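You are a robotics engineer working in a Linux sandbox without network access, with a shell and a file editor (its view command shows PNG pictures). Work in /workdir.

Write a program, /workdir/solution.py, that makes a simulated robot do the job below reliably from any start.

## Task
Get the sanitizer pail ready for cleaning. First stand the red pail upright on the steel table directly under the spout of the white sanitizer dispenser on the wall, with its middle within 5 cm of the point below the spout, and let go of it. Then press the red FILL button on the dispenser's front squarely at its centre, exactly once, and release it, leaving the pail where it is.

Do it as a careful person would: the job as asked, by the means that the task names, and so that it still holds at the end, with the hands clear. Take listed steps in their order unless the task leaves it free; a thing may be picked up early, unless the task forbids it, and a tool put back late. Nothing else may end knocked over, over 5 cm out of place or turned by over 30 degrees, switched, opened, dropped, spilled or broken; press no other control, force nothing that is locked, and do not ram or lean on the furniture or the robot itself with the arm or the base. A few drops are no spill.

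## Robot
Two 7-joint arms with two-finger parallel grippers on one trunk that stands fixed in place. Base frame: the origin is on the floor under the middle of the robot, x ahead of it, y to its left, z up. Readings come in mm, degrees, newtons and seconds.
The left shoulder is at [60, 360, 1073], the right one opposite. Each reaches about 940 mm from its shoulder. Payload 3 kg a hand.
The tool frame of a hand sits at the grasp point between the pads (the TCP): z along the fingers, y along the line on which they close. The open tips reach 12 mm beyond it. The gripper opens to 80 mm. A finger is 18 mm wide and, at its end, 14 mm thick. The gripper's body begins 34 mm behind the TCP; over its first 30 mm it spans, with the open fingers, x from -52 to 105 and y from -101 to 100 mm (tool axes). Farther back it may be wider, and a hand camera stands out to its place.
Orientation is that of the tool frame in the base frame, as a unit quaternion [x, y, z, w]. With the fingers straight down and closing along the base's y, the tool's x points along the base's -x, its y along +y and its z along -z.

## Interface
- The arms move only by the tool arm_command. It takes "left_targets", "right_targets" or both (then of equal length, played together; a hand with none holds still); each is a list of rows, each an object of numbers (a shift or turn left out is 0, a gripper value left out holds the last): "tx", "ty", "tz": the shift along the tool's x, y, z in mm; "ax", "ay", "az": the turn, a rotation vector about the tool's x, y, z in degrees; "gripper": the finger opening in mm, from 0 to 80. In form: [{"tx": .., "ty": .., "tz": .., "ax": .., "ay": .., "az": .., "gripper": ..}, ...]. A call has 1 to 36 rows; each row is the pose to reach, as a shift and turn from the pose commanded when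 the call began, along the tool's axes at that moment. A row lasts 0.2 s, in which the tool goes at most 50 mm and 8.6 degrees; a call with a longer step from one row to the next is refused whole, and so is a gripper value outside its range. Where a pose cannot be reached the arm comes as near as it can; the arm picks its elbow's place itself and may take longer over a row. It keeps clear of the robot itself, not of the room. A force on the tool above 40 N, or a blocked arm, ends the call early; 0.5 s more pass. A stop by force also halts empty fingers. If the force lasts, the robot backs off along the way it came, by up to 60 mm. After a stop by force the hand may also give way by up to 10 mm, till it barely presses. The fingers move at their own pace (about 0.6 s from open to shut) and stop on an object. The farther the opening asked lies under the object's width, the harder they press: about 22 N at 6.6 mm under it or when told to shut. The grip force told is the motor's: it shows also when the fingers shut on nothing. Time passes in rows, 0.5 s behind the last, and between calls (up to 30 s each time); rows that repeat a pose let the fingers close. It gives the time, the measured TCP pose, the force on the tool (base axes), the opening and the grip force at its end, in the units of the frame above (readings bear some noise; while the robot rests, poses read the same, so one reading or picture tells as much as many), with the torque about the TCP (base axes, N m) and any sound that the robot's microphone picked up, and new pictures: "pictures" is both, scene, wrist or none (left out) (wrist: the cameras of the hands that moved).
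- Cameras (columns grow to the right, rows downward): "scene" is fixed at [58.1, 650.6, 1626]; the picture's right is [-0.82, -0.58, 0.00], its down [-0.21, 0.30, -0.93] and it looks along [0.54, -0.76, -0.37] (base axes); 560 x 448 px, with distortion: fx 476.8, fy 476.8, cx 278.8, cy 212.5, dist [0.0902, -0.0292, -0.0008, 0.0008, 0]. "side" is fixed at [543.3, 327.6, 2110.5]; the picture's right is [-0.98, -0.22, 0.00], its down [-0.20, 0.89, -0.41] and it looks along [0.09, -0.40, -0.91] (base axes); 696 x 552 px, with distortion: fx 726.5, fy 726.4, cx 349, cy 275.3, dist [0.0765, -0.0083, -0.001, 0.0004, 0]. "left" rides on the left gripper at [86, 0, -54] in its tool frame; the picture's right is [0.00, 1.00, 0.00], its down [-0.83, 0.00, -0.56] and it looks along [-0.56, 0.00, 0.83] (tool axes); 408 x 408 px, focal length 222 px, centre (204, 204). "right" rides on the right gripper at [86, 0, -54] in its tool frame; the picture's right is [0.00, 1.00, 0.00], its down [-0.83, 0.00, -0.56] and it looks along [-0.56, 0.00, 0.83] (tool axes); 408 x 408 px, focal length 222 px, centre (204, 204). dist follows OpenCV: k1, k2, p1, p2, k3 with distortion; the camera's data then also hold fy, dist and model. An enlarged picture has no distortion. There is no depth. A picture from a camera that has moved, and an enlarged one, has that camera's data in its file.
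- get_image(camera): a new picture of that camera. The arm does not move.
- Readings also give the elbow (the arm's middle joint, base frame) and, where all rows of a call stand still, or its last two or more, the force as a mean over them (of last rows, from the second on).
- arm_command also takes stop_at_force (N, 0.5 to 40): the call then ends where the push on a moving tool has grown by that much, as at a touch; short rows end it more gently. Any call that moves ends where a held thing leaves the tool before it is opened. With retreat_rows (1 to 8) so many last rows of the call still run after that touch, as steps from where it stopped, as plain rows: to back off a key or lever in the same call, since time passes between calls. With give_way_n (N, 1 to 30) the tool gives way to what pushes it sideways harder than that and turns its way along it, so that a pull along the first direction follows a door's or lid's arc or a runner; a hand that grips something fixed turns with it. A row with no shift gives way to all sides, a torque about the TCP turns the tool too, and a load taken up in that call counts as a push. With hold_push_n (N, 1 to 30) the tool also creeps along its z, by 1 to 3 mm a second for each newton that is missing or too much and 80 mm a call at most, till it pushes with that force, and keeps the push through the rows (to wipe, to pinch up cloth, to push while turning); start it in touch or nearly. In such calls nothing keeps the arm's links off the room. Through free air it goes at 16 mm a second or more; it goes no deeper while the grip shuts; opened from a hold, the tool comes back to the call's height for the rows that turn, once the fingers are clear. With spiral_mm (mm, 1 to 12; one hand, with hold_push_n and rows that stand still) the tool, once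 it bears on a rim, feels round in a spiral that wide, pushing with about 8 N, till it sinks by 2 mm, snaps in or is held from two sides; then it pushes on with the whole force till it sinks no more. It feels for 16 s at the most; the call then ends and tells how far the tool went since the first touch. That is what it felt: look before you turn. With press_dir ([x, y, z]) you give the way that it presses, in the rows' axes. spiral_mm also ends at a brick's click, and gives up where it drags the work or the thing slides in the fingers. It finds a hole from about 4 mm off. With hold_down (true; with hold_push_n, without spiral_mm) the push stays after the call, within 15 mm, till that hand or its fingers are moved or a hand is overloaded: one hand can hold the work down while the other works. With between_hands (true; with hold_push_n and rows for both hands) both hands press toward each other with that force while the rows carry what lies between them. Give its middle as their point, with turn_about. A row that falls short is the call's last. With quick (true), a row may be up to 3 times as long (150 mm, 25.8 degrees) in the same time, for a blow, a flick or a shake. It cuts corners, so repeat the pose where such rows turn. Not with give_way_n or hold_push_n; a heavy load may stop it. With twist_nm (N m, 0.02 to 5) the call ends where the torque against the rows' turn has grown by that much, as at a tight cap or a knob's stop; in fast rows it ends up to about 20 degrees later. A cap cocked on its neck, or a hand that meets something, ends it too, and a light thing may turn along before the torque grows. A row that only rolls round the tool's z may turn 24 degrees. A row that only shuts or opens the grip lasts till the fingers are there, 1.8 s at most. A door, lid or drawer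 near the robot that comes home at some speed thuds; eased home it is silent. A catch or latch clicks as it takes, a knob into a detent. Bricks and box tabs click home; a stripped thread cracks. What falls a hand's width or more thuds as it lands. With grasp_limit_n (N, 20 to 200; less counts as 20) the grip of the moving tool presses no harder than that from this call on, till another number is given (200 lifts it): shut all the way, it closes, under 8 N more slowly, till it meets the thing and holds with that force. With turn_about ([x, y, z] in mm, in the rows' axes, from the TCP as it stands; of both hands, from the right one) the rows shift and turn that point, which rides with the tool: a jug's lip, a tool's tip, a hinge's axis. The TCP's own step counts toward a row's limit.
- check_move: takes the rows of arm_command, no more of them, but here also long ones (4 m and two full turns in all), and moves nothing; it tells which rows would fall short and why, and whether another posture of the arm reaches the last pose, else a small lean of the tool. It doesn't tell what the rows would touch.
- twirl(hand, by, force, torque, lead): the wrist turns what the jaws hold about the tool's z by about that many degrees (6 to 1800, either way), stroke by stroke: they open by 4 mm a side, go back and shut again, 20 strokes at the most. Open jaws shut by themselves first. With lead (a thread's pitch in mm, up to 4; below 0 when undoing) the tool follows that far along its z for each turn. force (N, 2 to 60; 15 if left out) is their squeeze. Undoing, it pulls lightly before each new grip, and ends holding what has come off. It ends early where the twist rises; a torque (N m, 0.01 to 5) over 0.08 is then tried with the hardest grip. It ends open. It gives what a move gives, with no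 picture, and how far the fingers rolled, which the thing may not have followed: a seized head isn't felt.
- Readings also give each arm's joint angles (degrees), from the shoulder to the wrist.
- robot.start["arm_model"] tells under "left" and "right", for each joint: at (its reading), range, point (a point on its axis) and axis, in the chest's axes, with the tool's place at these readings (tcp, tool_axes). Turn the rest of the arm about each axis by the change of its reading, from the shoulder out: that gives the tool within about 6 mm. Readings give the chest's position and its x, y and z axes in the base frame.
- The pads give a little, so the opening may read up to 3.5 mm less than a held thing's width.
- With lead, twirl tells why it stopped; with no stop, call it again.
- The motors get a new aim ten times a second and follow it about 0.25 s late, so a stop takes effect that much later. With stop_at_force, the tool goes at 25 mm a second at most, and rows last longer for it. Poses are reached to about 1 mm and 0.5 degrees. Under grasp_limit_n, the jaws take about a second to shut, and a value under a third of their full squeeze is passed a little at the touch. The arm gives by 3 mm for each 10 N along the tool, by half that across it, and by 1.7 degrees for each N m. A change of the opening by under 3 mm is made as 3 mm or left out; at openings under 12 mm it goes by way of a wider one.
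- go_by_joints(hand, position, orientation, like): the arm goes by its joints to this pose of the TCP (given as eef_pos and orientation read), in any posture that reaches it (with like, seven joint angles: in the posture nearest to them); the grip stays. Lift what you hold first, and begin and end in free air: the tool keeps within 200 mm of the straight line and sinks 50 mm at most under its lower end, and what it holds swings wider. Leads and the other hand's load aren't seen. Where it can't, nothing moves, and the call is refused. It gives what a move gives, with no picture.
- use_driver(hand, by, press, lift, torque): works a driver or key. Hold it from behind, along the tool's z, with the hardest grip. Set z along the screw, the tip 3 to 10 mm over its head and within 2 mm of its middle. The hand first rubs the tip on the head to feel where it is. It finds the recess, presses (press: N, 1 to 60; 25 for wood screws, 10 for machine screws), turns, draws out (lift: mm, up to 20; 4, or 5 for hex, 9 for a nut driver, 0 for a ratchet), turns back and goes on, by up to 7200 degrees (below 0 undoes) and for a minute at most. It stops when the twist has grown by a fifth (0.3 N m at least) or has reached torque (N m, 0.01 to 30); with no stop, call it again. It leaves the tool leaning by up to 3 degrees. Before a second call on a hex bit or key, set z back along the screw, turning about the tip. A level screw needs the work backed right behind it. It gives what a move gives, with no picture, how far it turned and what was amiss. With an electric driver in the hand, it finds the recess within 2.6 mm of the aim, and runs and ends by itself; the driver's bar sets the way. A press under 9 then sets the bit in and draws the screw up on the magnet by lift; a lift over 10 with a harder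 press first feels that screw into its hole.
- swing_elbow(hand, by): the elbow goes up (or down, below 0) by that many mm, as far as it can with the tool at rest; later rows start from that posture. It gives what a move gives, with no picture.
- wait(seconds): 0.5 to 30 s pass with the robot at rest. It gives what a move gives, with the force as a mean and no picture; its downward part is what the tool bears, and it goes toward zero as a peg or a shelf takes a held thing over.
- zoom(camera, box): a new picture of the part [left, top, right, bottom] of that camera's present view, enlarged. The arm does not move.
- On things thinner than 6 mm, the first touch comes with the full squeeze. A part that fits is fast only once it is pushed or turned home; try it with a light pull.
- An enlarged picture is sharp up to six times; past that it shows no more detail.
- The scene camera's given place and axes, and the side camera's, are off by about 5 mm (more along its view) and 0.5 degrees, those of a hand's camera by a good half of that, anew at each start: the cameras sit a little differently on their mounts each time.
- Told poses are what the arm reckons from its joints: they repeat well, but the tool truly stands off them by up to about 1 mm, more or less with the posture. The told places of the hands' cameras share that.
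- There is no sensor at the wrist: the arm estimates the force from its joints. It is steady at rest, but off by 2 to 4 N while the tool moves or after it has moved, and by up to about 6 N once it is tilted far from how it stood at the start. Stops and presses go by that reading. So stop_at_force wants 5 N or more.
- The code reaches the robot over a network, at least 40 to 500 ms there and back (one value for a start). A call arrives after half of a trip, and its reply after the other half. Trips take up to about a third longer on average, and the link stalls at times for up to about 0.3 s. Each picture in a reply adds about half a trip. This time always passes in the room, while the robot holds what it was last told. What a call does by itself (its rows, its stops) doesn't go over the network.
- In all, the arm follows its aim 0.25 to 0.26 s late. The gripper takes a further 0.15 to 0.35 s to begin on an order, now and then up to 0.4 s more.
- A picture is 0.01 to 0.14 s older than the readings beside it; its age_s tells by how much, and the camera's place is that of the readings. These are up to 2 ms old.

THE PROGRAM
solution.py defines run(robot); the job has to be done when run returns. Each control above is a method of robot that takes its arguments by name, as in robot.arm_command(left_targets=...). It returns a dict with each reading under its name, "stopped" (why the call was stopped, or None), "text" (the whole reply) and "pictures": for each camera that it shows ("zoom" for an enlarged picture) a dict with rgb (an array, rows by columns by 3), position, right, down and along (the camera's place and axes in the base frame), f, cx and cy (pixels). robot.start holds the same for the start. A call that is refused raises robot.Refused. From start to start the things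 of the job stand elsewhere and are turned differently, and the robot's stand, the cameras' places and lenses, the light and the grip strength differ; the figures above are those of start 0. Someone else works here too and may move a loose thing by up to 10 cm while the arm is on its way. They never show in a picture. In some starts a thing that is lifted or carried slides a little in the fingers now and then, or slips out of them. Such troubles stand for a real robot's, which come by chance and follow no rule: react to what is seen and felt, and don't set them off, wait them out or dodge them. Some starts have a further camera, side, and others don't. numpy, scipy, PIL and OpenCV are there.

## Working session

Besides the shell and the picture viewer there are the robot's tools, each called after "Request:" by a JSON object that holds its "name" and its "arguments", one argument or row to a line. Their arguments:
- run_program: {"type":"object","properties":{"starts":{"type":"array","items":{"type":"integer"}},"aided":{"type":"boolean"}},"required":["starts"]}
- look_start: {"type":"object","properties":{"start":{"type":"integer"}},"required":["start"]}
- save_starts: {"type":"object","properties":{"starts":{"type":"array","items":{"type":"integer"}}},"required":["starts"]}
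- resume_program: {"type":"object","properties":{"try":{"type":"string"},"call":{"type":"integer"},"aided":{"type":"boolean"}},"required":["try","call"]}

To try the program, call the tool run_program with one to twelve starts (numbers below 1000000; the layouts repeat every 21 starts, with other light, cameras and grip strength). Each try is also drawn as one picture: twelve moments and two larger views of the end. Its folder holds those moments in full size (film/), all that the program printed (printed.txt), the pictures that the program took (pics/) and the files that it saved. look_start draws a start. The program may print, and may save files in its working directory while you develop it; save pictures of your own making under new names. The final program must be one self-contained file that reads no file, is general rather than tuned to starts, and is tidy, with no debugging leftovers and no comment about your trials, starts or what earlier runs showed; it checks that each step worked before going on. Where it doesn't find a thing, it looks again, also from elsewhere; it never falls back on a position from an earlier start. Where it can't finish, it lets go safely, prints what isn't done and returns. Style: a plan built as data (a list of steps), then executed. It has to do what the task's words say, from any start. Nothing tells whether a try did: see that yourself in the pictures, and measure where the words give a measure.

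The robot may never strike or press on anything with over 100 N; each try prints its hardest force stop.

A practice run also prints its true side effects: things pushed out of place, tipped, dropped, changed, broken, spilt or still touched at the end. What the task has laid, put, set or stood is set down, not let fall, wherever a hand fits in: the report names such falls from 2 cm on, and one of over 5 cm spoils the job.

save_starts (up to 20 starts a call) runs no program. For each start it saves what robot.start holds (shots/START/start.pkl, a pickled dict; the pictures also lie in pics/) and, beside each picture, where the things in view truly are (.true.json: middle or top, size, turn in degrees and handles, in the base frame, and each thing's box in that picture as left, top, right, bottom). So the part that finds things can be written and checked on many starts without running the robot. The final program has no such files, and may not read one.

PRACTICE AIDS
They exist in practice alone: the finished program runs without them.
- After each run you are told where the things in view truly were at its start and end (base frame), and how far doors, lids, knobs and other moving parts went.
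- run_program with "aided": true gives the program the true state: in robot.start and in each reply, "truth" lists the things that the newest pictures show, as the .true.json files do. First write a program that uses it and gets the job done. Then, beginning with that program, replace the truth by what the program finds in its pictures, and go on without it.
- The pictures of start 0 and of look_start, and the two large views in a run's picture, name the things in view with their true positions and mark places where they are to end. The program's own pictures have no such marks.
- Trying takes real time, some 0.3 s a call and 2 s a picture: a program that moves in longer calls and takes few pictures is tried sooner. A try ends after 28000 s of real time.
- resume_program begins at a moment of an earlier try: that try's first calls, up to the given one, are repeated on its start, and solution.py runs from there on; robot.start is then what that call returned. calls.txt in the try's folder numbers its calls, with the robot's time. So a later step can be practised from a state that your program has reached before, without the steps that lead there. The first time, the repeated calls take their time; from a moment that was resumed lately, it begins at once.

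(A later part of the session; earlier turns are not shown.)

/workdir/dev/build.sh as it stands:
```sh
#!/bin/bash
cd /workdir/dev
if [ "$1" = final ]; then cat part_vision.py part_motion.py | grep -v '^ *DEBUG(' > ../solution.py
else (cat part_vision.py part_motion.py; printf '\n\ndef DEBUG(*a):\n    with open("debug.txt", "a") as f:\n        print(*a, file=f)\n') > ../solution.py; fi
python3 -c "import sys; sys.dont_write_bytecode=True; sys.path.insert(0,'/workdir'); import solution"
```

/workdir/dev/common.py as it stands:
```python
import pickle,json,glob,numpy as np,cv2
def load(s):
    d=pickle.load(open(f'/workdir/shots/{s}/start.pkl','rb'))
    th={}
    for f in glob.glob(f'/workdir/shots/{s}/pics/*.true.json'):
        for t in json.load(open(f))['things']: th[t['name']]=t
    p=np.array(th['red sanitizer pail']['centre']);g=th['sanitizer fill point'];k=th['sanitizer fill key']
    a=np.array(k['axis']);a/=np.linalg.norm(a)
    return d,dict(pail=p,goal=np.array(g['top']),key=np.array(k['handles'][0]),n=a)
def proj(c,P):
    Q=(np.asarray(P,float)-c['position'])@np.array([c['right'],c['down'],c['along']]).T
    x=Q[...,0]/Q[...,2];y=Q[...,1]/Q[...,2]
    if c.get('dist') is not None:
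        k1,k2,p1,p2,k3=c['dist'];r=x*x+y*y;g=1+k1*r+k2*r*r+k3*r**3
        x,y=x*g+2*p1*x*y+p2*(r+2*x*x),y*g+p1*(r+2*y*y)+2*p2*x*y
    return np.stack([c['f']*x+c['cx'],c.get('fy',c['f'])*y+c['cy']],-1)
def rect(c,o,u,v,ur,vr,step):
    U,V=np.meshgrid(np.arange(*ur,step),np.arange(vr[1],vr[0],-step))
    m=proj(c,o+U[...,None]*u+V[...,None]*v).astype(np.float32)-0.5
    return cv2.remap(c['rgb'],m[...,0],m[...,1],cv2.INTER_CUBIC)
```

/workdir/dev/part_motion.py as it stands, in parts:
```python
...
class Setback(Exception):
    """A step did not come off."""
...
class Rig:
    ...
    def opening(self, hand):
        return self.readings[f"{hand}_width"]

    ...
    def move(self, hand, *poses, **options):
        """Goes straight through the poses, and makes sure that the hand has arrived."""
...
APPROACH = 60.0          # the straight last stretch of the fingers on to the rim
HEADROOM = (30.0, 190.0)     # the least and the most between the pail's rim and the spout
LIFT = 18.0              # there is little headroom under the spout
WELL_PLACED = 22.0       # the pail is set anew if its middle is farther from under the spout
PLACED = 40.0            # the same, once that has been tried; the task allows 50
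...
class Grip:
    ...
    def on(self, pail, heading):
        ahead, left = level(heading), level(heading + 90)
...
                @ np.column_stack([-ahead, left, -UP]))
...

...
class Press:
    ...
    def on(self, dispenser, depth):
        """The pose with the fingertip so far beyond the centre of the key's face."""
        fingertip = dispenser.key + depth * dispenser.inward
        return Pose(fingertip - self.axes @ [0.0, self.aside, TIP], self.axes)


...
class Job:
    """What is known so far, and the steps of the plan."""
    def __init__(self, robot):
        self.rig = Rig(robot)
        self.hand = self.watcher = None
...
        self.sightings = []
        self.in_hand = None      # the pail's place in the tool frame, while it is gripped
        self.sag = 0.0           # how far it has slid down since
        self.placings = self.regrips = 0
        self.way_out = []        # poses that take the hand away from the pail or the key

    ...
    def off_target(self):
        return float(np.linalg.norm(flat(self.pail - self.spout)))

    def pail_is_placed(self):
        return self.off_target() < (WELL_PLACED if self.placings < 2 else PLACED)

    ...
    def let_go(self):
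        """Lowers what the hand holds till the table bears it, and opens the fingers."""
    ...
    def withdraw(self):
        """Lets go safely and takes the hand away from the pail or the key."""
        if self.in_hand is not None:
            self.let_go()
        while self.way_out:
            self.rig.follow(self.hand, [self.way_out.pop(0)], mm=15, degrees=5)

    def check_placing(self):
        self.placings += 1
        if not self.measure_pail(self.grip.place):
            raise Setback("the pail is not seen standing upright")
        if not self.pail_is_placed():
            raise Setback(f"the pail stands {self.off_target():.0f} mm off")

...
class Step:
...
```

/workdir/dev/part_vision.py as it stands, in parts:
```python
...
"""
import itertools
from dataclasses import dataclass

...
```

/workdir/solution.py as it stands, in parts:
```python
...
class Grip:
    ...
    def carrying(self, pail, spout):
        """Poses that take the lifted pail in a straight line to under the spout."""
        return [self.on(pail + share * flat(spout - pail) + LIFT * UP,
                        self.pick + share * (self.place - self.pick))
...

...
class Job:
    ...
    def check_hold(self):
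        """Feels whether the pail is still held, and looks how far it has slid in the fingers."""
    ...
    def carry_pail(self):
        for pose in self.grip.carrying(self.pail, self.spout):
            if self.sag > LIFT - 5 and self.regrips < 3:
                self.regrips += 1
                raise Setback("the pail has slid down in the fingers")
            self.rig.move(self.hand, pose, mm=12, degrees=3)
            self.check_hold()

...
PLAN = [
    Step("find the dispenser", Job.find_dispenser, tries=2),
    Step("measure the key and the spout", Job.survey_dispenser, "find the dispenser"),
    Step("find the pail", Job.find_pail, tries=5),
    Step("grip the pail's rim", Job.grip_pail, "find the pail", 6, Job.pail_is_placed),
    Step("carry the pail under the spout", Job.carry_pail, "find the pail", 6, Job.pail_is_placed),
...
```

```bash
cd /workdir/dev && python3 - <<'EOF'
import re
s=open('part_motion.py').read()
def sub(a,b):
    global s
    assert s.count(a)==1,(a,s.count(a))
    s=s.replace(a,b)
s=re.sub(r'WELL_PLACED = .*\nPLACED = .*\n','PLACED = 35.0            # from under the spout, as measured; the task allows 50\n',s)
sub('return self.off_target() < (WELL_PLACED if self.placings < 2 else PLACED)','return self.off_target() < PLACED')
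sub('        self.placings = self.regrips = 0\n','        self.regrips = 0\n')
sub('        self.placings += 1\n','')
sub('HEADROOM = (30.0, 190.0)     # the least and the most between the pail\'s rim and the spout','HEADROOM = (30.0, 190.0)  # the least and the most between the pail\'s rim and the spout')
open('part_motion.py','w').write(s)
EOF
./build.sh final && sed -n '/^# -* gripping and pressing/,$p' ../solution.py; awk 'length>100{print FILENAME": "FNR": "length}' ../solution.py; python3 -m pyflakes ../solution.py 2>&1 | head
```

```text
# ---------------------------------------------------------------- gripping and pressing

GRIP_TILT = 30.0         # the hand leans back so far, to pass in front of the spout
GRIP_DEPTH = 13.0        # of the TCP under the rim
GRIP_OPENING = 44.0
APPROACH = 60.0          # the straight last stretch of the fingers on to the rim
HEADROOM = (30.0, 190.0)  # the least and the most between the pail's rim and the spout
LIFT = 18.0              # there is little headroom under the spout
PLACED = 35.0            # from under the spout, as measured; the task allows 50
STAND_OFF = 150.0        # in front of the key
KEY_GAP = 8.0            # between fingertips and key when the stroke begins
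STROKE = 8.0             # beyond the key's face, unless the force ends it sooner


@dataclass
class Grip:
    """A pinch of the pail's wall, on the left (side 1) or right (-1) as seen along a heading."""
    side: int
    pick: float          # heading when the pail is taken up
    place: float         # and when it is set down

    def on(self, pail, heading):
        ahead, left = level(heading), level(heading + 90)
        axes = (turn(ahead, -self.side * TAPER) @ turn(left, -GRIP_TILT)
                @ np.column_stack([-ahead, left, -UP]))
        return Pose(pail + self.side * (RIM_RADIUS - 3.0) * left - GRIP_DEPTH * UP, axes)

    def carrying(self, pail, spout):
        """Poses that take the lifted pail in a straight line to under the spout."""
        return [self.on(pail + share * flat(spout - pail) + LIFT * UP,
                        self.pick + share * (self.place - self.pick))
                for share in np.linspace(0, 1, 4)]

    def route(self, pail, spout):
        """All poses of the hand from its last look at the pail to its look at the result."""
        placed = pail + flat(spout - pail)
        taken, left = self.on(pail, self.pick), self.on(placed, self.place)
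        return [overlooking(pail, self.pick, spout), taken.backed(APPROACH), taken,
                *self.carrying(pail, spout),
                left, left.backed(APPROACH), overlooking(placed, self.place, spout)]


def overlooking(pail, heading, spout):
    """A pose short of the spout from which the hand's camera sees the whole pail."""
    middle, ahead = pail + TO_MIDDLE, level(heading)
    back = 220 + max((pail - spout) @ ahead, 0)
    return looking(middle - back * ahead + 260 * UP, middle)


@dataclass
class Press:
    """A way to hold the hand to the key."""
    axes: np.ndarray
    opening: float
    aside: float         # of the pressing fingertip from the TCP, along the tool's y

    def on(self, dispenser, depth):
        """The pose with the fingertip so far beyond the centre of the key's face."""
        fingertip = dispenser.key + depth * dispenser.inward
        return Pose(fingertip - self.axes @ [0.0, self.aside, TIP], self.axes)


def presses(dispenser, shoulder):
    """Shut fingers, or else the open hand's far finger, which reaches a little farther."""
    inward = dispenser.inward

    def square(x):
        return np.column_stack([x, np.cross(inward, x), inward])

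    for roll in (20, 45, 0, 70):
        yield Press(turn(inward, np.sign(shoulder[1]) * roll) @ square(-UP), 0.0, 0.0)
    hinge = unit(np.cross(dispenser.key - shoulder, inward))
    for side in sorted((1, -1), key=lambda side: side * hinge[2]):
        yield Press(turn(hinge, 2.0) @ square(side * hinge), 80.0, side * 48.0)


# ---------------------------------------------------------------- the steps

class Job:
    """What is known so far, and the steps of the plan."""

    def __init__(self, robot):
        self.rig = Rig(robot)
        self.hand = self.watcher = None
        self.dispenser = self.spout = self.pail = self.grip = self.press = None
        self.sightings = []
        self.in_hand = None      # the pail's place in the tool frame, while it is gripped
        self.sag = 0.0           # how far it has slid down since
        self.regrips = 0
        self.way_out = []        # poses that take the hand away from the pail or the key

    def aim(self, hand, target):
        """Points a hand's camera at a target from a lookout in front of its shoulder."""
        shoulder = self.rig.shoulder(hand)
        eyes = [shoulder + [ahead, -np.sign(shoulder[1]) * inward, rise]
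                for ahead, inward, rise in ((200, 100, 400), (260, 100, 440), (160, 30, 450))]
        return self.rig.move_to_any(hand, [looking(eye, target) for eye in eyes], gripper=80)

    def obstacles(self):
        """Points on the spout and on the dispenser's front."""
        front = self.dispenser
        bend, root = self.spout + 50 * UP, front.key + 50 * front.inward - 120 * UP
        face = [front.key + across * front.leftward + rise * UP
                for across in range(-210, 211, 35) for rise in (-130, -90, -30)]
        return np.vstack([np.linspace(self.spout, bend, 6), np.linspace(bend, root, 10), face])

    def off_target(self):
        return float(np.linalg.norm(flat(self.pail - self.spout)))

    def pail_is_placed(self):
        return self.off_target() < PLACED

    def find_dispenser(self):
        rig = self.rig
        hints = [sight_dispenser(rig.view(camera, rig.frames[camera]))
                 for camera in rig.fixed_cameras]
        targets = [hint[0].key for hint in hints if hint]
        targets += [800 * level(bearing) + 1350 * UP for bearing in (10, 45, -10, -45, 75, -75)]
        for target in targets:
            hand = rig.nearer_hand(target)
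            if self.aim(hand, target) and (seen := sight_dispenser(rig.look(hand))):
                self.dispenser = seen[0]
                self.hand = rig.nearer_hand(self.dispenser.key)
                self.watcher = "right" if self.hand == "left" else "left"
                return
        raise Setback("the dispenser is nowhere to be seen")

    def survey_dispenser(self):
        rig, front = self.rig, self.dispenser
        middle = front.key - 40 * front.inward - 45 * UP
        outward = -np.sign(rig.shoulder(self.hand)[1])
        views, self.sightings = [], []

        def look_from_here(camera):
            views.append(rig.look_closely(camera, middle, 240))
            if seen := sight_dispenser(views[-1], near=front):
                self.sightings.append(seen[1])

        if self.aim(self.watcher, middle):
            look_from_here(self.watcher)
        for slant, rise in ((30, 110), (0, 110), (45, 60), (15, 170), (-15, 110)):
            back = -level(front.bearing + outward * slant)
            poses = [looking(middle + distance * back + (rise + more) * UP, middle)
                     for distance, more in ((390, 0), (360, 50), (440, 50))]
            if rig.move_to_any(self.hand, poses, gripper=80):
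                look_from_here(self.hand)
            if len(views) >= 3 and len(self.sightings) >= 2:
                self.dispenser, share = fit_dispenser(front, self.sightings, rig.mounts)
                self.spout = sight_spout(self.dispenser, views)
                if share >= 0.5 and self.spout is not None:
                    return
        raise Setback("the key and the spout could not be made out")

    def choose_grip(self):
        """Takes the easiest grip that clears the dispenser and is in reach all the way."""
        rig, pail, facing = self.rig, self.pail, self.dispenser.bearing

        def strain(grip):
            poses = grip.on(pail, grip.pick), grip.on(pail + flat(self.spout - pail), grip.place)
            stretches = np.array([rig.stretch(self.hand, pose) for pose in poses])
            cramped = np.maximum(400 - stretches, 0) + np.maximum(stretches - 600, 0)
            return (np.sum((cramped / 50) ** 2) + ((grip.pick - grip.place) / 45) ** 2
                    + ((grip.place - facing) / 30) ** 2
                    + 0.5 * (grip.side != np.sign(rig.shoulder(self.hand)[1])))

        obstacles = self.obstacles()
        options = [Grip(side, facing + pick, facing + place) for side, pick, place
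                   in itertools.product((1, -1), range(-90, 91, 15), range(-45, 46, 15))]
        for grip in sorted(options, key=strain):
            route = grip.route(pail, self.spout)
            way = way_through([rig.pose(self.hand), *route], 15, 5)
            if clearance(way, obstacles) > SPOUT_RADIUS + 5 and rig.reaches(self.hand, route):
                self.grip = grip
                return
        raise Setback("no grip on the pail is in reach")

    def spot_pail(self, *cameras):
        """Notes the pail's place as the first of the cameras that sees it has it.

        A half hidden pail seems far away, so only a rim at a likely height counts.
        """
        for camera in cameras:
            pail = sight_pail(self.rig.look(camera))
            if pail is not None and HEADROOM[0] < self.spout[2] - pail[2] < HEADROOM[1]:
                self.pail = pail
                return True
        return False

    def measure_pail(self, heading):
        """Looks down on the pail from near by; tells whether it was seen."""
        pose = overlooking(self.pail, heading, self.spout)
        self.rig.move(self.hand, pose, mm=25, gripper=GRIP_OPENING)
        return self.spot_pail(self.hand)

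    def home_in_on_pail(self):
        """Looks from near by, till the pail is seen where the look before had it."""
        for _ in range(3):
            expected = self.pail
            self.choose_grip()
            if not self.measure_pail(self.grip.pick):
                return False
            if np.linalg.norm(self.pail - expected) < 30:
                return True
        return False

    def find_pail(self):
        if self.pail is not None and self.home_in_on_pail():
            return
        front = self.dispenser
        table = self.spout - 120 * front.inward - 180 * UP
        self.aim(self.watcher, table)
        if self.spot_pail(self.watcher, *self.rig.fixed_cameras) and self.home_in_on_pail():
            return
        for across in (0, 300, -300):
            if (self.aim(self.hand, table + across * front.leftward)
                    and self.spot_pail(self.hand) and self.home_in_on_pail()):
                return
        raise Setback("the pail is not seen standing upright")

    def grip_pail(self):
        rig = self.rig
        self.choose_grip()
        over, above, taken = self.grip.route(self.pail, self.spout)[:3]
        rig.move(self.hand, over, above, mm=20, gripper=GRIP_OPENING)
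        self.way_out = [above, over]
        patches = red_patches(rig.look(self.hand), bridge=3)
        if not patches or np.percentile(np.abs(misfit(patches[0], self.pail + PAIL)), 70) > 6:
            raise Setback("the pail is no longer where it was seen")
        rig.move(self.hand, taken, mm=5, stop_at_force=7)
        rig.set_fingers(self.hand, 0)
        self.in_hand, self.sag = taken.axes.T @ (self.pail - taken.position), 0.0
        if not self.feels_pail():
            raise Setback("the pail's wall is not between the fingers")

    def held_place(self):
        """Where the gripped pail is, unless it has slid."""
        pose = self.rig.pose(self.hand)
        return pose.position + pose.axes @ self.in_hand

    def feels_pail(self):
        return 1.5 < self.rig.opening(self.hand) < 12

    def check_hold(self):
        """Feels whether the pail is still held, and looks how far it has slid in the fingers."""
        if not self.feels_pail():
            raise Setback("the pail has slipped out of the fingers")
        expected = self.held_place()
        if patches := red_patches(self.rig.look(self.hand), bridge=3):
            self.sag = expected[2] - fit_pail(patches[0], expected, 8.0)[2]

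    def carry_pail(self):
        for pose in self.grip.carrying(self.pail, self.spout):
            if self.sag > LIFT - 5 and self.regrips < 3:
                self.regrips += 1
                raise Setback("the pail has slid down in the fingers")
            self.rig.move(self.hand, pose, mm=12, degrees=3)
            self.check_hold()

    def let_go(self):
        """Lowers what the hand holds till the table bears it, and opens the fingers."""
        rig = self.rig
        for leeway in (2, 6, 6):
            drop = self.held_place()[2] - max(self.sag, 0) - self.pail[2]
            if drop < leeway or not self.feels_pail():
                break
            lower = rig.pose(self.hand).shifted(-(drop + 3) * UP)
            rig.follow(self.hand, [lower], mm=2, stop_at_force=6)
        rig.set_fingers(self.hand, GRIP_OPENING)
        self.pail = self.pail + flat(self.held_place() - self.pail)
        self.in_hand = None
        self.way_out = [rig.pose(self.hand).backed(APPROACH)]

    def withdraw(self):
        """Lets go safely and takes the hand away from the pail or the key."""
        if self.in_hand is not None:
            self.let_go()
        while self.way_out:
            self.rig.follow(self.hand, [self.way_out.pop(0)], mm=15, degrees=5)

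    def check_placing(self):
        if not self.measure_pail(self.grip.place):
            raise Setback("the pail is not seen standing upright")
        if not self.pail_is_placed():
            raise Setback(f"the pail stands {self.off_target():.0f} mm off")

    def choose_press(self):
        rig = self.rig
        for press in presses(self.dispenser, rig.shoulder(self.hand)):
            stroke = [press.on(self.dispenser, depth) for depth in (-STAND_OFF, STROKE)]
            spare = press.opening > 0 or rig.stretch(self.hand, stroke[1]) < FULL_STRETCH - 7
            if spare and rig.reaches(self.hand, stroke):
                self.press = press
                return
        raise Setback("the key is out of reach")

    def line_up_with_key(self):
        rig = self.rig
        self.choose_press()
        rig.move(self.hand, self.press.on(self.dispenser, -STAND_OFF), gripper=self.press.opening)
        if seen := sight_dispenser(rig.look(self.hand), near=self.dispenser):
            sightings = [*self.sightings, seen[1]]
            self.dispenser, _ = fit_dispenser(self.dispenser, sightings, rig.mounts)
        self.way_out = [self.press.on(self.dispenser, -STAND_OFF)]
        rig.move(self.hand, self.press.on(self.dispenser, -30), mm=20)
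        rig.move(self.hand, self.press.on(self.dispenser, -KEY_GAP), mm=3, stop_at_force=6)

    def check_pail_stayed(self):
        """Looks from afar whether the pail still stands under the spout."""
        for camera in (self.watcher, *self.rig.fixed_cameras):
            view = self.rig.look_closely(camera, self.pail + TO_MIDDLE, 220)
            for patch in red_patches(view, bridge=3)[:3]:
                pail = fit_pail(patch, self.pail, 4.0)
                if np.linalg.norm(pail - self.pail) < 20 and agreement(patch, pail + PAIL) > 0.45:
                    return
        raise Setback("the pail is not seen where it was set down")

    def press_key(self):
        """Pushes the key slowly in, and harder only as long as it has not clicked."""
        rig, clicks = self.rig, self.rig.clicks
        for force, depth in ((12, STROKE), (28, 2 * STROKE)):
            rig.follow(self.hand, [self.press.on(self.dispenser, depth)],
                       mm=0.48, stop_at_force=force)
            if rig.clicks > clicks:
                return
        raise Setback("the key did not click")

    def await_filling(self):
        self.rig.note(self.rig.robot.wait(seconds=4))


# ---------------------------------------------------------------- the plan

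@dataclass
class Step:
    name: str
    action: object
    resume_at: str = None    # the step to go back to after a setback
    tries: int = 3
    needless: object = None  # tells when the step can be left out


PLAN = [
    Step("find the dispenser", Job.find_dispenser, tries=2),
    Step("measure the key and the spout", Job.survey_dispenser, "find the dispenser"),
    Step("find the pail", Job.find_pail, tries=5),
    Step("grip the pail's rim", Job.grip_pail, "find the pail", 6, Job.pail_is_placed),
    Step("carry the pail under the spout", Job.carry_pail, "find the pail", 6, Job.pail_is_placed),
    Step("set the pail down and let go", Job.withdraw),
    Step("check the pail's place", Job.check_placing, "find the pail", 5),
    Step("line up with the FILL key", Job.line_up_with_key),
    Step("check that the pail has stayed", Job.check_pail_stayed, "find the pail"),
    Step("press FILL once", Job.press_key, tries=1),
    Step("release the key and take the hand away", Job.withdraw),
    Step("let the pail fill", Job.await_filling),
    Step("check the pail at the end", Job.check_pail_stayed, tries=2),
]


def run(robot):
    job = Job(robot)
    names = [step.name for step in PLAN]
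    setbacks = dict.fromkeys(names, 0)
    index = 0
    while index < len(PLAN):
        step = PLAN[index]
        try:
            if not (step.needless and step.needless(job)):
                step.action(job)
            index += 1
        except (Setback, robot.Refused, ValueError, cv2.error) as trouble:
            print(f"{step.name}: {trouble}")
            job.withdraw()
            setbacks[step.name] += 1
            if setbacks[step.name] >= step.tries:
                print("Not done: " + "; ".join(names[index:]))
                return
            index = names.index(step.resume_at or step.name)
    print(f"Done: the pail stands {job.off_target():.0f} mm from the point under "
          "the spout, and FILL was pressed once.")
python3.13: No module named pyflakes
```

```bash
cd /workdir/dev && python3 - <<'EOF'
import re
s=open('part_motion.py').read()
def sub(a,b):
    global s
    assert s.count(a)==1,(a,s.count(a))
    s=s.replace(a,b)
start=s.index('GRIP_TILT = 30.0'); end=s.index('@dataclass\nclass Grip:')
s=s[:start]+'''GRIP_TILT = 30.0           # the hand leans back so far, to pass in front of the spout
GRIP_DEPTH = 13.0          # of the TCP under the rim
GRIP_OPENING = 44.0
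APPROACH = 60.0            # the straight last stretch of the fingers on to the rim
HEADROOM = (30.0, 190.0)   # the least and the most between the pail's rim and the spout
LIFT = 18.0                # there is little headroom under the spout
WELL_PLACED = 20.0         # from under the spout; a pail farther off is taken up again
PLACED = 36.0              # where that can't be done; the task allows 50
MAX_GRIPS = 4              # after so many, the pail isn't taken up again for small faults
STAND_OFF = 150.0          # in front of the key
KEY_GAP = 8.0              # between fingertips and key when the stroke begins
STROKE = 8.0               # beyond the key's face, unless the force ends it sooner


'''+s[end:]
sub('''        return self.off_target() < PLACED
''','''        behind_spout = (self.pail - self.spout) @ self.dispenser.inward > 5
        can_regrip = not behind_spout and self.grips < MAX_GRIPS
        return self.off_target() < (WELL_PLACED if can_regrip else PLACED)

    def holds_nothing(self):
        return self.in_hand is None
''')
sub('        self.regrips = 0\n','        self.grips = 0\n')
sub('''            raise Setback("the pail's wall is not between the fingers")
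''','''            raise Setback("the pail's wall is not between the fingers")
        self.grips += 1
''')
sub('''            if self.sag > LIFT - 5 and self.regrips < 3:
                self.regrips += 1
''','''            if self.sag > LIFT - 5 and self.grips < MAX_GRIPS:
''')
sub('''        if self.in_hand is not None:
            self.let_go()
''','''        if not self.holds_nothing():
            self.let_go()
''')
sub('''    def check_placing(self):
''','''    def set_pail_down(self):
        self.let_go()
        if self.rig.opening(self.hand) < GRIP_OPENING - 10:
            raise Setback("the fingers did not open")
        self.rig.move(self.hand, self.way_out.pop(), mm=15)

    def check_placing(self):
''')
sub('''    def await_filling(self):
''','''    def release_key(self):
        self.rig.move(self.hand, self.press.on(self.dispenser, -STAND_OFF), mm=15)
        self.way_out = []

    def await_filling(self):
''')
sub('''    Step("set the pail down and let go", Job.withdraw),
''','''    Step("set the pail down and let go", Job.set_pail_down, "find the pail", 3, Job.holds_nothing),
''')
sub('''Step("release the key and take the hand away", Job.withdraw),''','''Step("release the key and take the hand away", Job.release_key),''')
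sub('''            job.withdraw()
            setbacks''','''            with contextlib.suppress(robot.Refused):
                job.withdraw()
            setbacks''')
open('part_motion.py','w').write(s)
v=open('part_vision.py').read()
v=v.replace('import itertools\n','import contextlib\nimport itertools\n')
open('part_vision.py','w').write(v)
EOF
./build.sh
```

```text
(no output)
```

Request:
{"name": "run_program", "arguments": {
  "starts": [1017,1001,15,108,2004,2025,2046,2005,2026,2019]
}}

```text
start 1017: the program ran to its end; ended at 70 s after 46 calls; force stops 0; side effects: none; picture: runs/014_start1017/film.png
truly, at the start (base frame, mm): red sanitizer pail middle [409.0, -23.0, 970.0], turned 17.0 degrees; sanitizer fill point top [644.0, -63.0, 900.0], turned 96.0 degrees; sanitizer fill key middle [729.0, -54.0, 1360.0], slid to -0.0 (shut 0.0, open 4.0); chemical wall unit light button middle [614.0, -398.0, 1606.0], slid to -0.0 (shut 0.0, open 2.0)
truly, at the end (base frame, mm): red sanitizer pail middle [647.0, -58.0, 970.0], turned 21.0 degrees; sanitizer fill point top [644.0, -63.0, 900.0], turned 96.0 degrees; sanitizer fill key middle [729.0, -54.0, 1360.0], slid to -0.0 (shut 0.0, open 4.0); sanitizer concentrate pack middle [773.0, 100.0, 1345.0], turned -84.0 degrees; chemical wall unit light button middle [614.0, -398.0, 1606.0], slid to -0.0 (shut 0.0, open 2.0)
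truly, parts that move: sanitizer fill key slides from 0 (shut) to 4 (open) mm: -0 at the start, -0 to 3.4 on the way, -0 at the end; chemical wall unit light button slides from 0 (shut) to 2 (open) mm: -0 at the start, -0 to -0 on the way, -0 at the end
Done: the pail stands 7 mm from the point under the spout, and FILL was pressed once.

start 1001: the program ran to its end; ended at 72 s after 46 calls; force stops 0; side effects: none; picture: runs/014_start1001/film.png
truly, at the start (base frame, mm): red sanitizer pail middle [564.0, -45.0, 970.0], turned -146.0 degrees; sanitizer fill point top [771.0, 36.0, 900.0], turned 93.0 degrees; sanitizer fill key middle [856.0, 40.0, 1360.0], slid to -0.0 (shut 0.0, open 4.0)
truly, at the end (base frame, mm): red sanitizer pail middle [772.0, 37.0, 970.0], turned -146.0 degrees; sanitizer fill point top [771.0, 36.0, 900.0], turned 93.0 degrees; sanitizer fill key middle [856.0, 40.0, 1360.0], slid to -0.0 (shut 0.0, open 4.0); sanitizer concentrate pack middle [909.0, 191.0, 1345.0], turned -87.0 degrees; chemical wall unit light button middle [723.0, -297.0, 1606.0], slid to -0.0 (shut 0.0, open 2.0)
truly, parts that move: sanitizer fill key slides from 0 (shut) to 4 (open) mm: -0 at the start, -0 to 2.7 on the way, -0 at the end; chemical wall unit light button slides from 0 (shut) to 2 (open) mm: -0 at the start, -0 to -0 on the way, -0 at the end
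Done: the pail stands 3 mm from the point under the spout, and FILL was pressed once.

start 15: the program ran to its end; ended at 101 s after 60 calls; force stops 0; side effects: none; picture: runs/014_start15/film.png
truly, at the start (base frame, mm): red sanitizer pail middle [513.0, -7.0, 970.0], turned 52.0 degrees; sanitizer fill point top [762.0, 27.0, 900.0], turned 87.0 degrees; sanitizer fill key middle [847.0, 23.0, 1360.0], slid to -0.0 (shut 0.0, open 4.0); chemical wall unit light button middle [679.0, -299.0, 1606.0], slid to -0.0 (shut 0.0, open 2.0)
truly, at the end (base frame, mm): red sanitizer pail middle [769.0, 31.0, 970.0], turned 70.0 degrees; sanitizer fill point top [762.0, 27.0, 900.0], turned 87.0 degrees; sanitizer fill key middle [847.0, 23.0, 1360.0], slid to -0.0 (shut 0.0, open 4.0); sanitizer concentrate pack middle [915.0, 167.0, 1345.0], turned -93.0 degrees; chemical wall unit light button middle [679.0, -299.0, 1606.0], slid to -0.0 (shut 0.0, open 2.0)
truly, parts that move: sanitizer fill key slides from 0 (shut) to 4 (open) mm: -0 at the start, -0 to 3.7 on the way, -0 at the end; chemical wall unit light button slides from 0 (shut) to 2 (open) mm: -0 at the start, -0 to -0 on the way, -0 at the end
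carry the pail under the spout: the pail has slid down in the fingers
Done: the pail stands 13 mm from the point under the spout, and FILL was pressed once.

start 108: the program ran to its end; ended at 65 s after 46 calls; force stops 0; side effects: none; picture: runs/014_start108/film.png
truly, at the start (base frame, mm): red sanitizer pail middle [316.0, 422.0, 970.0], turned 80.0 degrees; sanitizer fill point top [503.0, 559.0, 900.0], turned 135.0 degrees; sanitizer fill key middle [564.0, 619.0, 1360.0], slid to -0.0 (shut 0.0, open 4.0); chemical wall unit light button middle [691.0, 280.0, 1606.0], slid to -0.0 (shut 0.0, open 2.0)
truly, at the end (base frame, mm): red sanitizer pail middle [506.0, 556.0, 970.0], turned 30.0 degrees; sanitizer fill point top [503.0, 559.0, 900.0], turned 135.0 degrees; sanitizer fill key middle [564.0, 619.0, 1360.0], slid to -0.0 (shut 0.0, open 4.0); sanitizer concentrate pack middle [502.0, 767.0, 1345.0], turned -45.0 degrees; chemical wall unit light button middle [691.0, 280.0, 1606.0], slid to -0.0 (shut 0.0, open 2.0)
truly, parts that move: sanitizer fill key slides from 0 (shut) to 4 (open) mm: -0 at the start, -0 to 4 on the way, -0 at the end; chemical wall unit light button slides from 0 (shut) to 2 (open) mm: -0 at the start, -0 to -0 on the way, -0 at the end
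Done: the pail stands 4 mm from the point under the spout, and FILL was pressed once.

start 2004: the program ran to its end; ended at 67 s after 46 calls; force stops 0; side effects: none; picture: runs/014_start2004/film.png
truly, at the start (base frame, mm): red sanitizer pail middle [409.0, -23.0, 970.0], turned 17.0 degrees; sanitizer fill point top [644.0, -63.0, 900.0], turned 96.0 degrees; sanitizer fill key middle [729.0, -54.0, 1360.0], slid to -0.0 (shut 0.0, open 4.0); chemical wall unit light button middle [614.0, -398.0, 1606.0], slid to -0.0 (shut 0.0, open 2.0)
truly, at the end (base frame, mm): red sanitizer pail middle [649.0, -58.0, 970.0], turned 21.0 degrees; sanitizer fill point top [644.0, -63.0, 900.0], turned 96.0 degrees; sanitizer fill key middle [729.0, -54.0, 1360.0], slid to -0.0 (shut 0.0, open 4.0); sanitizer concentrate pack middle [773.0, 100.0, 1345.0], turned -84.0 degrees; chemical wall unit light button middle [614.0, -398.0, 1606.0], slid to -0.0 (shut 0.0, open 2.0)
truly, parts that move: sanitizer fill key slides from 0 (shut) to 4 (open) mm: -0 at the start, -0 to 3.6 on the way, -0 at the end; chemical wall unit light button slides from 0 (shut) to 2 (open) mm: -0 at the start, -0 to -0 on the way, -0 at the end
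Done: the pail stands 7 mm from the point under the spout, and FILL was pressed once.

start 2025: the program ran to its end; ended at 63 s after 46 calls; force stops 0; side effects: none; picture: runs/014_start2025/film.png
truly, at the start (base frame, mm): red sanitizer pail middle [409.0, -23.0, 970.0], turned 17.0 degrees; sanitizer fill point top [644.0, -63.0, 900.0], turned 96.0 degrees; sanitizer fill key middle [729.0, -54.0, 1360.0], slid to -0.0 (shut 0.0, open 4.0)
truly, at the end (base frame, mm): red sanitizer pail middle [648.0, -57.0, 970.0], turned 21.0 degrees; sanitizer fill point top [644.0, -63.0, 900.0], turned 96.0 degrees; sanitizer fill key middle [729.0, -54.0, 1360.0], slid to -0.0 (shut 0.0, open 4.0); sanitizer concentrate pack middle [773.0, 100.0, 1345.0], turned -84.0 degrees
truly, parts that move: sanitizer fill key slides from 0 (shut) to 4 (open) mm: -0 at the start, -0 to 3.5 on the way, -0 at the end
Done: the pail stands 8 mm from the point under the spout, and FILL was pressed once.

start 2046: the program ran to its end; ended at 83 s after 46 calls; force stops 0; side effects: none; picture: runs/014_start2046/film.png
truly, at the start (base frame, mm): red sanitizer pail middle [409.0, -23.0, 970.0], turned 17.0 degrees; sanitizer fill point top [644.0, -63.0, 900.0], turned 96.0 degrees; sanitizer fill key middle [729.0, -54.0, 1360.0], slid to -0.0 (shut 0.0, open 4.0); chemical wall unit light button middle [614.0, -398.0, 1606.0], slid to -0.0 (shut 0.0, open 2.0)
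truly, at the end (base frame, mm): red sanitizer pail middle [650.0, -58.0, 970.0], turned 21.0 degrees; sanitizer fill point top [644.0, -63.0, 900.0], turned 96.0 degrees; sanitizer fill key middle [729.0, -54.0, 1360.0], slid to -0.0 (shut 0.0, open 4.0); sanitizer concentrate pack middle [773.0, 100.0, 1345.0], turned -84.0 degrees; chemical wall unit light button middle [614.0, -398.0, 1606.0], slid to -0.0 (shut 0.0, open 2.0)
truly, parts that move: sanitizer fill key slides from 0 (shut) to 4 (open) mm: -0 at the start, -0 to 3.7 on the way, -0 at the end; chemical wall unit light button slides from 0 (shut) to 2 (open) mm: -0 at the start, -0 to -0 on the way, -0 at the end
Done: the pail stands 7 mm from the point under the spout, and FILL was pressed once.

start 2005: the program ran to its end; ended at 91 s after 60 calls; force stops 0; side effects: none; picture: runs/014_start2005/film.png
truly, at the start (base frame, mm): red sanitizer pail middle [640.0, 66.0, 970.0], turned -19.0 degrees; sanitizer fill point top [810.0, 1.0, 900.0], turned 91.0 degrees; sanitizer fill key middle [895.0, 2.0, 1360.0], slid to -0.0 (shut 0.0, open 4.0)
truly, at the end (base frame, mm): red sanitizer pail middle [808.0, -2.0, 970.0], turned -14.0 degrees; sanitizer fill point top [810.0, 1.0, 900.0], turned 91.0 degrees; sanitizer fill key middle [895.0, 2.0, 1360.0], slid to -0.0 (shut 0.0, open 4.0); sanitizer concentrate pack middle [954.0, 151.0, 1345.0], turned -89.0 degrees; chemical wall unit light button middle [749.0, -330.0, 1606.0], slid to -0.0 (shut 0.0, open 2.0)
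truly, parts that move: sanitizer fill key slides from 0 (shut) to 4 (open) mm: -0 at the start, -0 to 4 on the way, -0 at the end; chemical wall unit light button slides from 0 (shut) to 2 (open) mm: -0 at the start, -0 to -0 on the way, -0 at the end
carry the pail under the spout: the pail has slid down in the fingers
Done: the pail stands 3 mm from the point under the spout, and FILL was pressed once.

start 2026: the program ran to its end; ended at 70 s after 46 calls; force stops 0; side effects: none; picture: runs/014_start2026/film.png
truly, at the start (base frame, mm): red sanitizer pail middle [640.0, 66.0, 970.0], turned -19.0 degrees; sanitizer fill point top [810.0, 1.0, 900.0], turned 91.0 degrees; sanitizer fill key middle [895.0, 2.0, 1360.0], slid to -0.0 (shut 0.0, open 4.0)
truly, at the end (base frame, mm): red sanitizer pail middle [803.0, 2.0, 970.0], turned -14.0 degrees; sanitizer fill point top [810.0, 1.0, 900.0], turned 91.0 degrees; sanitizer fill key middle [895.0, 2.0, 1360.0], slid to -0.0 (shut 0.0, open 4.0); sanitizer concentrate pack middle [954.0, 151.0, 1345.0], turned -89.0 degrees
truly, parts that move: sanitizer fill key slides from 0 (shut) to 4 (open) mm: -0 at the start, -0 to 4 on the way, -0 at the end
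Done: the pail stands 7 mm from the point under the spout, and FILL was pressed once.

start 2019: the program ran to its end; ended at 82 s after 46 calls; force stops 0; side effects: none; picture: runs/014_start2019/film.png
truly, at the start (base frame, mm): red sanitizer pail middle [316.0, 422.0, 970.0], turned 81.0 degrees; sanitizer fill point top [503.0, 559.0, 900.0], turned 135.0 degrees; sanitizer fill key middle [564.0, 619.0, 1360.0], slid to -0.0 (shut 0.0, open 4.0)
truly, at the end (base frame, mm): red sanitizer pail middle [508.0, 563.0, 970.0], turned 30.0 degrees; sanitizer fill point top [503.0, 559.0, 900.0], turned 135.0 degrees; sanitizer fill key middle [564.0, 619.0, 1360.0], slid to -0.0 (shut 0.0, open 4.0); sanitizer concentrate pack middle [502.0, 767.0, 1345.0], turned -45.0 degrees
truly, parts that move: sanitizer fill key slides from 0 (shut) to 4 (open) mm: -0 at the start, -0 to 3.4 on the way, -0 at the end
Done: the pail stands 8 mm from the point under the spout, and FILL was pressed once.
```

```bash
cd /workdir/dev && python3 summ2.py 014 | sed 's/_start/ /; s/surveys/sv/; s/strokes/st/' && ./build.sh && cat >> ../solution.py <<'EOF'


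def _interrupted(self):
    poses = self.grip.carrying(self.pail, self.spout)
    if self.grips >= 4:
        return Job.carry_pail(self)
    for pose in poses[:2 if self.grips != 2 else 3]:
        self.rig.move(self.hand, pose, mm=12, degrees=3)
        self.check_hold()
    raise Setback("forced")
PLAN[4].action = _interrupted
EOF
```

```text
014 15 L15 sv 1 sc ['0.341/0.21'] spout [-4.  2.] brg -0.1 key T [1.3 0.9 0.2] spots [6, 2, 87, 260] sag [16] snd ['click'] st 1
014 108 L3 sv 1 sc ['0.403/0.21'] spout [1. 2.] brg 0.3 key T [-0.6  0.6  2.8] spots [11, 5, 235] sag [14] snd ['click'] st 1
014 1001 L14 sv 1 sc ['0.398/0.161'] spout [-2.  1.] brg -0.7 key T [2.2 1.6 0. ] spots [6, 3, 221] sag [] snd ['click'] st 1
014 1017 L9 sv 1 sc ['0.378/0.187'] spout [2. 3.] brg 0.5 key T [1.9 2.4 2.3] spots [8, 3, 243] sag [] snd ['click'] st 1
014 2004 L9 sv 1 sc ['0.393/0.205'] spout [2. 2.] brg -0.2 key T [0.7 1.3 1.2] spots [4, 2, 243] sag [] snd ['click'] st 1
014 2005 L10 sv 1 sc ['0.531/0.262'] spout [ 1. -2.] brg 0.4 key T [ 2.2 -2.2  0.9] spots [4, 1, 56, 182] sag [17] snd ['click'] st 1
014 2019 L3 sv 1 sc ['0.453/0.157'] spout [ 1. -1.] brg 0.1 key T [ 0.8 -0.4  1.8] spots [4, 4, 240] sag [] snd ['click'] st 1
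014 2025 L9 sv 1 sc ['0.444/0.223'] spout [2. 2.] brg 0.1 key T [1.  1.2 0.5] spots [9, 3, 243] sag [] snd ['click'] st 1
014 2026 L10 sv 1 sc ['0.469/0.241'] spout [-3.  3.] brg 0.2 key T [-0.3  3.   1.9] spots [3, 4, 171] sag [] snd ['click'] st 1
014 2046 L9 sv 1 sc ['0.437/0.172'] spout [1. 1.] brg -0.4 key T [ 1.9 -0.2  0.1] spots [1, 0, 243] sag [] snd ['click'] st 1
```

Request:
{"name": "run_program", "arguments": {
  "starts": [1017,3,10,20],
  "aided": true
}}

```text
start 1017: the program ran to its end; ended at 124 s after 84 calls; force stops 0; side effects: none; picture: runs/015_start1017/film.png
truly, at the start (base frame, mm): red sanitizer pail middle [409.0, -23.0, 970.0], turned 17.0 degrees; sanitizer fill point top [644.0, -63.0, 900.0], turned 96.0 degrees; sanitizer fill key middle [729.0, -54.0, 1360.0], slid to -0.0 (shut 0.0, open 4.0); chemical wall unit light button middle [614.0, -398.0, 1606.0], slid to -0.0 (shut 0.0, open 2.0)
truly, at the end (base frame, mm): red sanitizer pail middle [605.0, -58.0, 970.0], turned 22.0 degrees; sanitizer fill point top [644.0, -63.0, 900.0], turned 96.0 degrees; sanitizer fill key middle [729.0, -54.0, 1360.0], slid to -0.0 (shut 0.0, open 4.0); sanitizer concentrate pack middle [773.0, 100.0, 1345.0], turned -84.0 degrees; chemical wall unit light button middle [614.0, -398.0, 1606.0], slid to -0.0 (shut 0.0, open 2.0)
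truly, parts that move: sanitizer fill key slides from 0 (shut) to 4 (open) mm: -0 at the start, -0 to 3.4 on the way, -0 at the end; chemical wall unit light button slides from 0 (shut) to 2 (open) mm: -0 at the start, -0 to -0 on the way, -0 at the end
carry the pail under the spout: forced
carry the pail under the spout: forced
carry the pail under the spout: forced
Done: the pail stands 34 mm from the point under the spout, and FILL was pressed once.

start 3: the program ran to its end; ended at 110 s after 77 calls; force stops 0; side effects: none; picture: runs/015_start3/film.png
truly, at the start (base frame, mm): red sanitizer pail middle [316.0, 422.0, 970.0], turned 80.0 degrees; sanitizer fill point top [503.0, 559.0, 900.0], turned 135.0 degrees; sanitizer fill key middle [564.0, 619.0, 1360.0], slid to -0.0 (shut 0.0, open 4.0); chemical wall unit light button middle [691.0, 280.0, 1606.0], slid to -0.0 (shut 0.0, open 2.0)
truly, at the end (base frame, mm): red sanitizer pail middle [485.0, 546.0, 970.0], turned 25.0 degrees; sanitizer fill point top [503.0, 559.0, 900.0], turned 135.0 degrees; sanitizer fill key middle [564.0, 619.0, 1360.0], slid to -0.0 (shut 0.0, open 4.0); sanitizer concentrate pack middle [502.0, 767.0, 1345.0], turned -45.0 degrees; chemical wall unit light button middle [691.0, 280.0, 1606.0], slid to -0.0 (shut 0.0, open 2.0)
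truly, parts that move: sanitizer fill key slides from 0 (shut) to 4 (open) mm: -0 at the start, -0 to 2.8 on the way, -0 at the end; chemical wall unit light button slides from 0 (shut) to 2 (open) mm: -0 at the start, -0 to -0 on the way, -0 at the end
carry the pail under the spout: forced
carry the pail under the spout: forced
carry the pail under the spout: forced
Done: the pail stands 19 mm from the point under the spout, and FILL was pressed once.

start 10: the program ran to its end; ended at 118 s after 84 calls; force stops 0; side effects: none; picture: runs/015_start10/film.png
truly, at the start (base frame, mm): red sanitizer pail middle [640.0, 66.0, 970.0], turned -19.0 degrees; sanitizer fill point top [810.0, 1.0, 900.0], turned 91.0 degrees; sanitizer fill key middle [895.0, 2.0, 1360.0], slid to -0.0 (shut 0.0, open 4.0)
truly, at the end (base frame, mm): red sanitizer pail middle [788.0, 24.0, 970.0], turned -14.0 degrees; sanitizer fill point top [810.0, 1.0, 900.0], turned 91.0 degrees; sanitizer fill key middle [895.0, 2.0, 1360.0], slid to -0.0 (shut 0.0, open 4.0); sanitizer concentrate pack middle [954.0, 151.0, 1345.0], turned -89.0 degrees
truly, parts that move: sanitizer fill key slides from 0 (shut) to 4 (open) mm: -0 at the start, -0 to 3.1 on the way, -0 at the end; chemical wall unit light button slides from 0 (shut) to 2 (open) mm: -0 at the start, -0 to -0 on the way, -0 at the end
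carry the pail under the spout: forced
carry the pail under the spout: forced
carry the pail under the spout: forced
Done: the pail stands 34 mm from the point under the spout, and FILL was pressed once.

start 20: the program ran to its end; ended at 129 s after 84 calls; force stops 0; side effects: none; picture: runs/015_start20/film.png
truly, at the start (base frame, mm): red sanitizer pail middle [447.0, 421.0, 970.0], turned -113.0 degrees; sanitizer fill point top [520.0, 623.0, 900.0], turned 141.0 degrees; sanitizer fill key middle [574.0, 689.0, 1360.0], slid to -0.0 (shut 0.0, open 4.0)
truly, at the end (base frame, mm): red sanitizer pail middle [523.0, 597.0, 970.0], turned -144.0 degrees; sanitizer fill point top [520.0, 623.0, 900.0], turned 141.0 degrees; sanitizer fill key middle [574.0, 689.0, 1360.0], slid to -0.0 (shut 0.0, open 4.0); sanitizer concentrate pack middle [498.0, 829.0, 1345.0], turned -39.0 degrees; chemical wall unit light button middle [734.0, 363.0, 1606.0], slid to -0.0 (shut 0.0, open 2.0)
truly, parts that move: sanitizer fill key slides from 0 (shut) to 4 (open) mm: -0 at the start, -0 to 3.7 on the way, -0 at the end; chemical wall unit light button slides from 0 (shut) to 2 (open) mm: -0 at the start, -0 to -0 on the way, -0 at the end
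carry the pail under the spout: forced
carry the pail under the spout: forced
carry the pail under the spout: forced
Done: the pail stands 24 mm from the point under the spout, and FILL was pressed once.
```

```bash
cd /workdir/dev && tail -12 ../solution.py > harness_regrip.txt && sed -i 's/Job.carry_pail, "find the pail", 6, Job.pail_is_placed)/Job.carry_pail, "find the pail", 6, Job.holds_nothing)/' part_motion.py && grep -n 'Job.carry_pail' part_motion.py && ./build.sh && sed -n '/^def _interrupted/,$p' harness_regrip.txt | (printf '\n\n'; cat) >> ../solution.py && tail -14 ../solution.py
```

```text
548:    Step("carry the pail under the spout", Job.carry_pail, "find the pail", 6, Job.holds_nothing),
def DEBUG(*a):
    with open("debug.txt", "a") as f:
        print(*a, file=f)


def _interrupted(self):
    poses = self.grip.carrying(self.pail, self.spout)
    if self.grips >= 4:
        return Job.carry_pail(self)
    for pose in poses[:2 if self.grips != 2 else 3]:
        self.rig.move(self.hand, pose, mm=12, degrees=3)
        self.check_hold()
    raise Setback("forced")
PLAN[4].action = _interrupted
```

Request:
{"name": "run_program", "arguments": {
  "starts": [1017,10],
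  "aided": true
}}

```text
start 1017: the program ran to its end; ended at 133 s after 93 calls; force stops 0; side effects: none; picture: runs/016_start1017/film.png
truly, at the start (base frame, mm): red sanitizer pail middle [409.0, -23.0, 970.0], turned 17.0 degrees; sanitizer fill point top [644.0, -63.0, 900.0], turned 96.0 degrees; sanitizer fill key middle [729.0, -54.0, 1360.0], slid to -0.0 (shut 0.0, open 4.0); chemical wall unit light button middle [614.0, -398.0, 1606.0], slid to -0.0 (shut 0.0, open 2.0)
truly, at the end (base frame, mm): red sanitizer pail middle [639.0, -66.0, 970.0], turned 22.0 degrees; sanitizer fill point top [644.0, -63.0, 900.0], turned 96.0 degrees; sanitizer fill key middle [729.0, -54.0, 1360.0], slid to -0.0 (shut 0.0, open 4.0); sanitizer concentrate pack middle [773.0, 100.0, 1345.0], turned -84.0 degrees; chemical wall unit light button middle [614.0, -398.0, 1606.0], slid to -0.0 (shut 0.0, open 2.0)
truly, parts that move: sanitizer fill key slides from 0 (shut) to 4 (open) mm: -0 at the start, -0 to 3.4 on the way, -0 at the end; chemical wall unit light button slides from 0 (shut) to 2 (open) mm: -0 at the start, -0 to -0 on the way, -0 at the end
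carry the pail under the spout: forced
carry the pail under the spout: forced
carry the pail under the spout: forced
Done: the pail stands 1 mm from the point under the spout, and FILL was pressed once.

start 10: the program ran to its end; ended at 125 s after 92 calls; force stops 0; side effects: none; picture: runs/016_start10/film.png
truly, at the start (base frame, mm): red sanitizer pail middle [640.0, 66.0, 970.0], turned -19.0 degrees; sanitizer fill point top [810.0, 1.0, 900.0], turned 91.0 degrees; sanitizer fill key middle [895.0, 2.0, 1360.0], slid to -0.0 (shut 0.0, open 4.0)
truly, at the end (base frame, mm): red sanitizer pail middle [812.0, 4.0, 970.0], turned -14.0 degrees; sanitizer fill point top [810.0, 1.0, 900.0], turned 91.0 degrees; sanitizer fill key middle [895.0, 2.0, 1360.0], slid to -0.0 (shut 0.0, open 4.0); sanitizer concentrate pack middle [954.0, 151.0, 1345.0], turned -89.0 degrees
truly, parts that move: sanitizer fill key slides from 0 (shut) to 4 (open) mm: -0 at the start, -0 to 3.6 on the way, -0 at the end; chemical wall unit light button slides from 0 (shut) to 2 (open) mm: -0 at the start, -0 to -0 on the way, -0 at the end
carry the pail under the spout: forced
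carry the pail under the spout: forced
carry the pail under the spout: forced
Done: the pail stands 4 mm from the point under the spout, and FILL was pressed once.
```

```bash
cd /workdir/dev && ./build.sh final && cd .. && grep -nE "DEBUG|open\(|truth|trial|start [0-9]" solution.py; awk 'length>100{print "long line "FNR}' solution.py; python3 -B - <<'EOF'
import ast,re,collections
src=open('/workdir/solution.py').read(); t=ast.parse(src)
words=collections.Counter(re.findall(r'\w+',src))
names={n.name for n in ast.walk(t) if isinstance(n,(ast.FunctionDef,ast.ClassDef))}
names|={n.id for n in ast.walk(t) if isinstance(n,ast.Name) and isinstance(n.ctx,ast.Store)}
names|={n.attr for n in ast.walk(t) if isinstance(n,ast.Attribute) and isinstance(n.ctx,ast.Store)}
names|={a.asname or a.name for n in ast.walk(t) if isinstance(n,(ast.Import,ast.ImportFrom)) for a in n.names}
print('used once:',[n for n in names if words[n]==1], 'lines',src.count('\n'))
for f in ast.walk(t):
    if isinstance(f,ast.FunctionDef):
        st={n.id for n in ast.walk(f) if isinstance(n,ast.Name) and isinstance(n.ctx,ast.Store)}
        ld={n.id for n in ast.walk(f) if isinstance(n,ast.Name) and isinstance(n.ctx,ast.Load)}
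        if st-ld-{'_'}: print(f.name,st-ld)
EOF
md5sum solution.py; ls runs | sed 's/.*start//' | sort -nu | tr '\n' ' '
```

```text
used once: ['run'] lines 888
f43587f4280def9b751e56084ea8e76d  solution.py
0 1 2 3 4 5 6 7 8 9 10 11 12 13 14 15 16 17 18 19 20 108 112 117 123 125 133 138 144 146 165 186 207 1000 1001 1002 1003 1004 1006 1008 1009 1010 1012 1017 1018 2004 2005 2019 2025 2026 2046 
```

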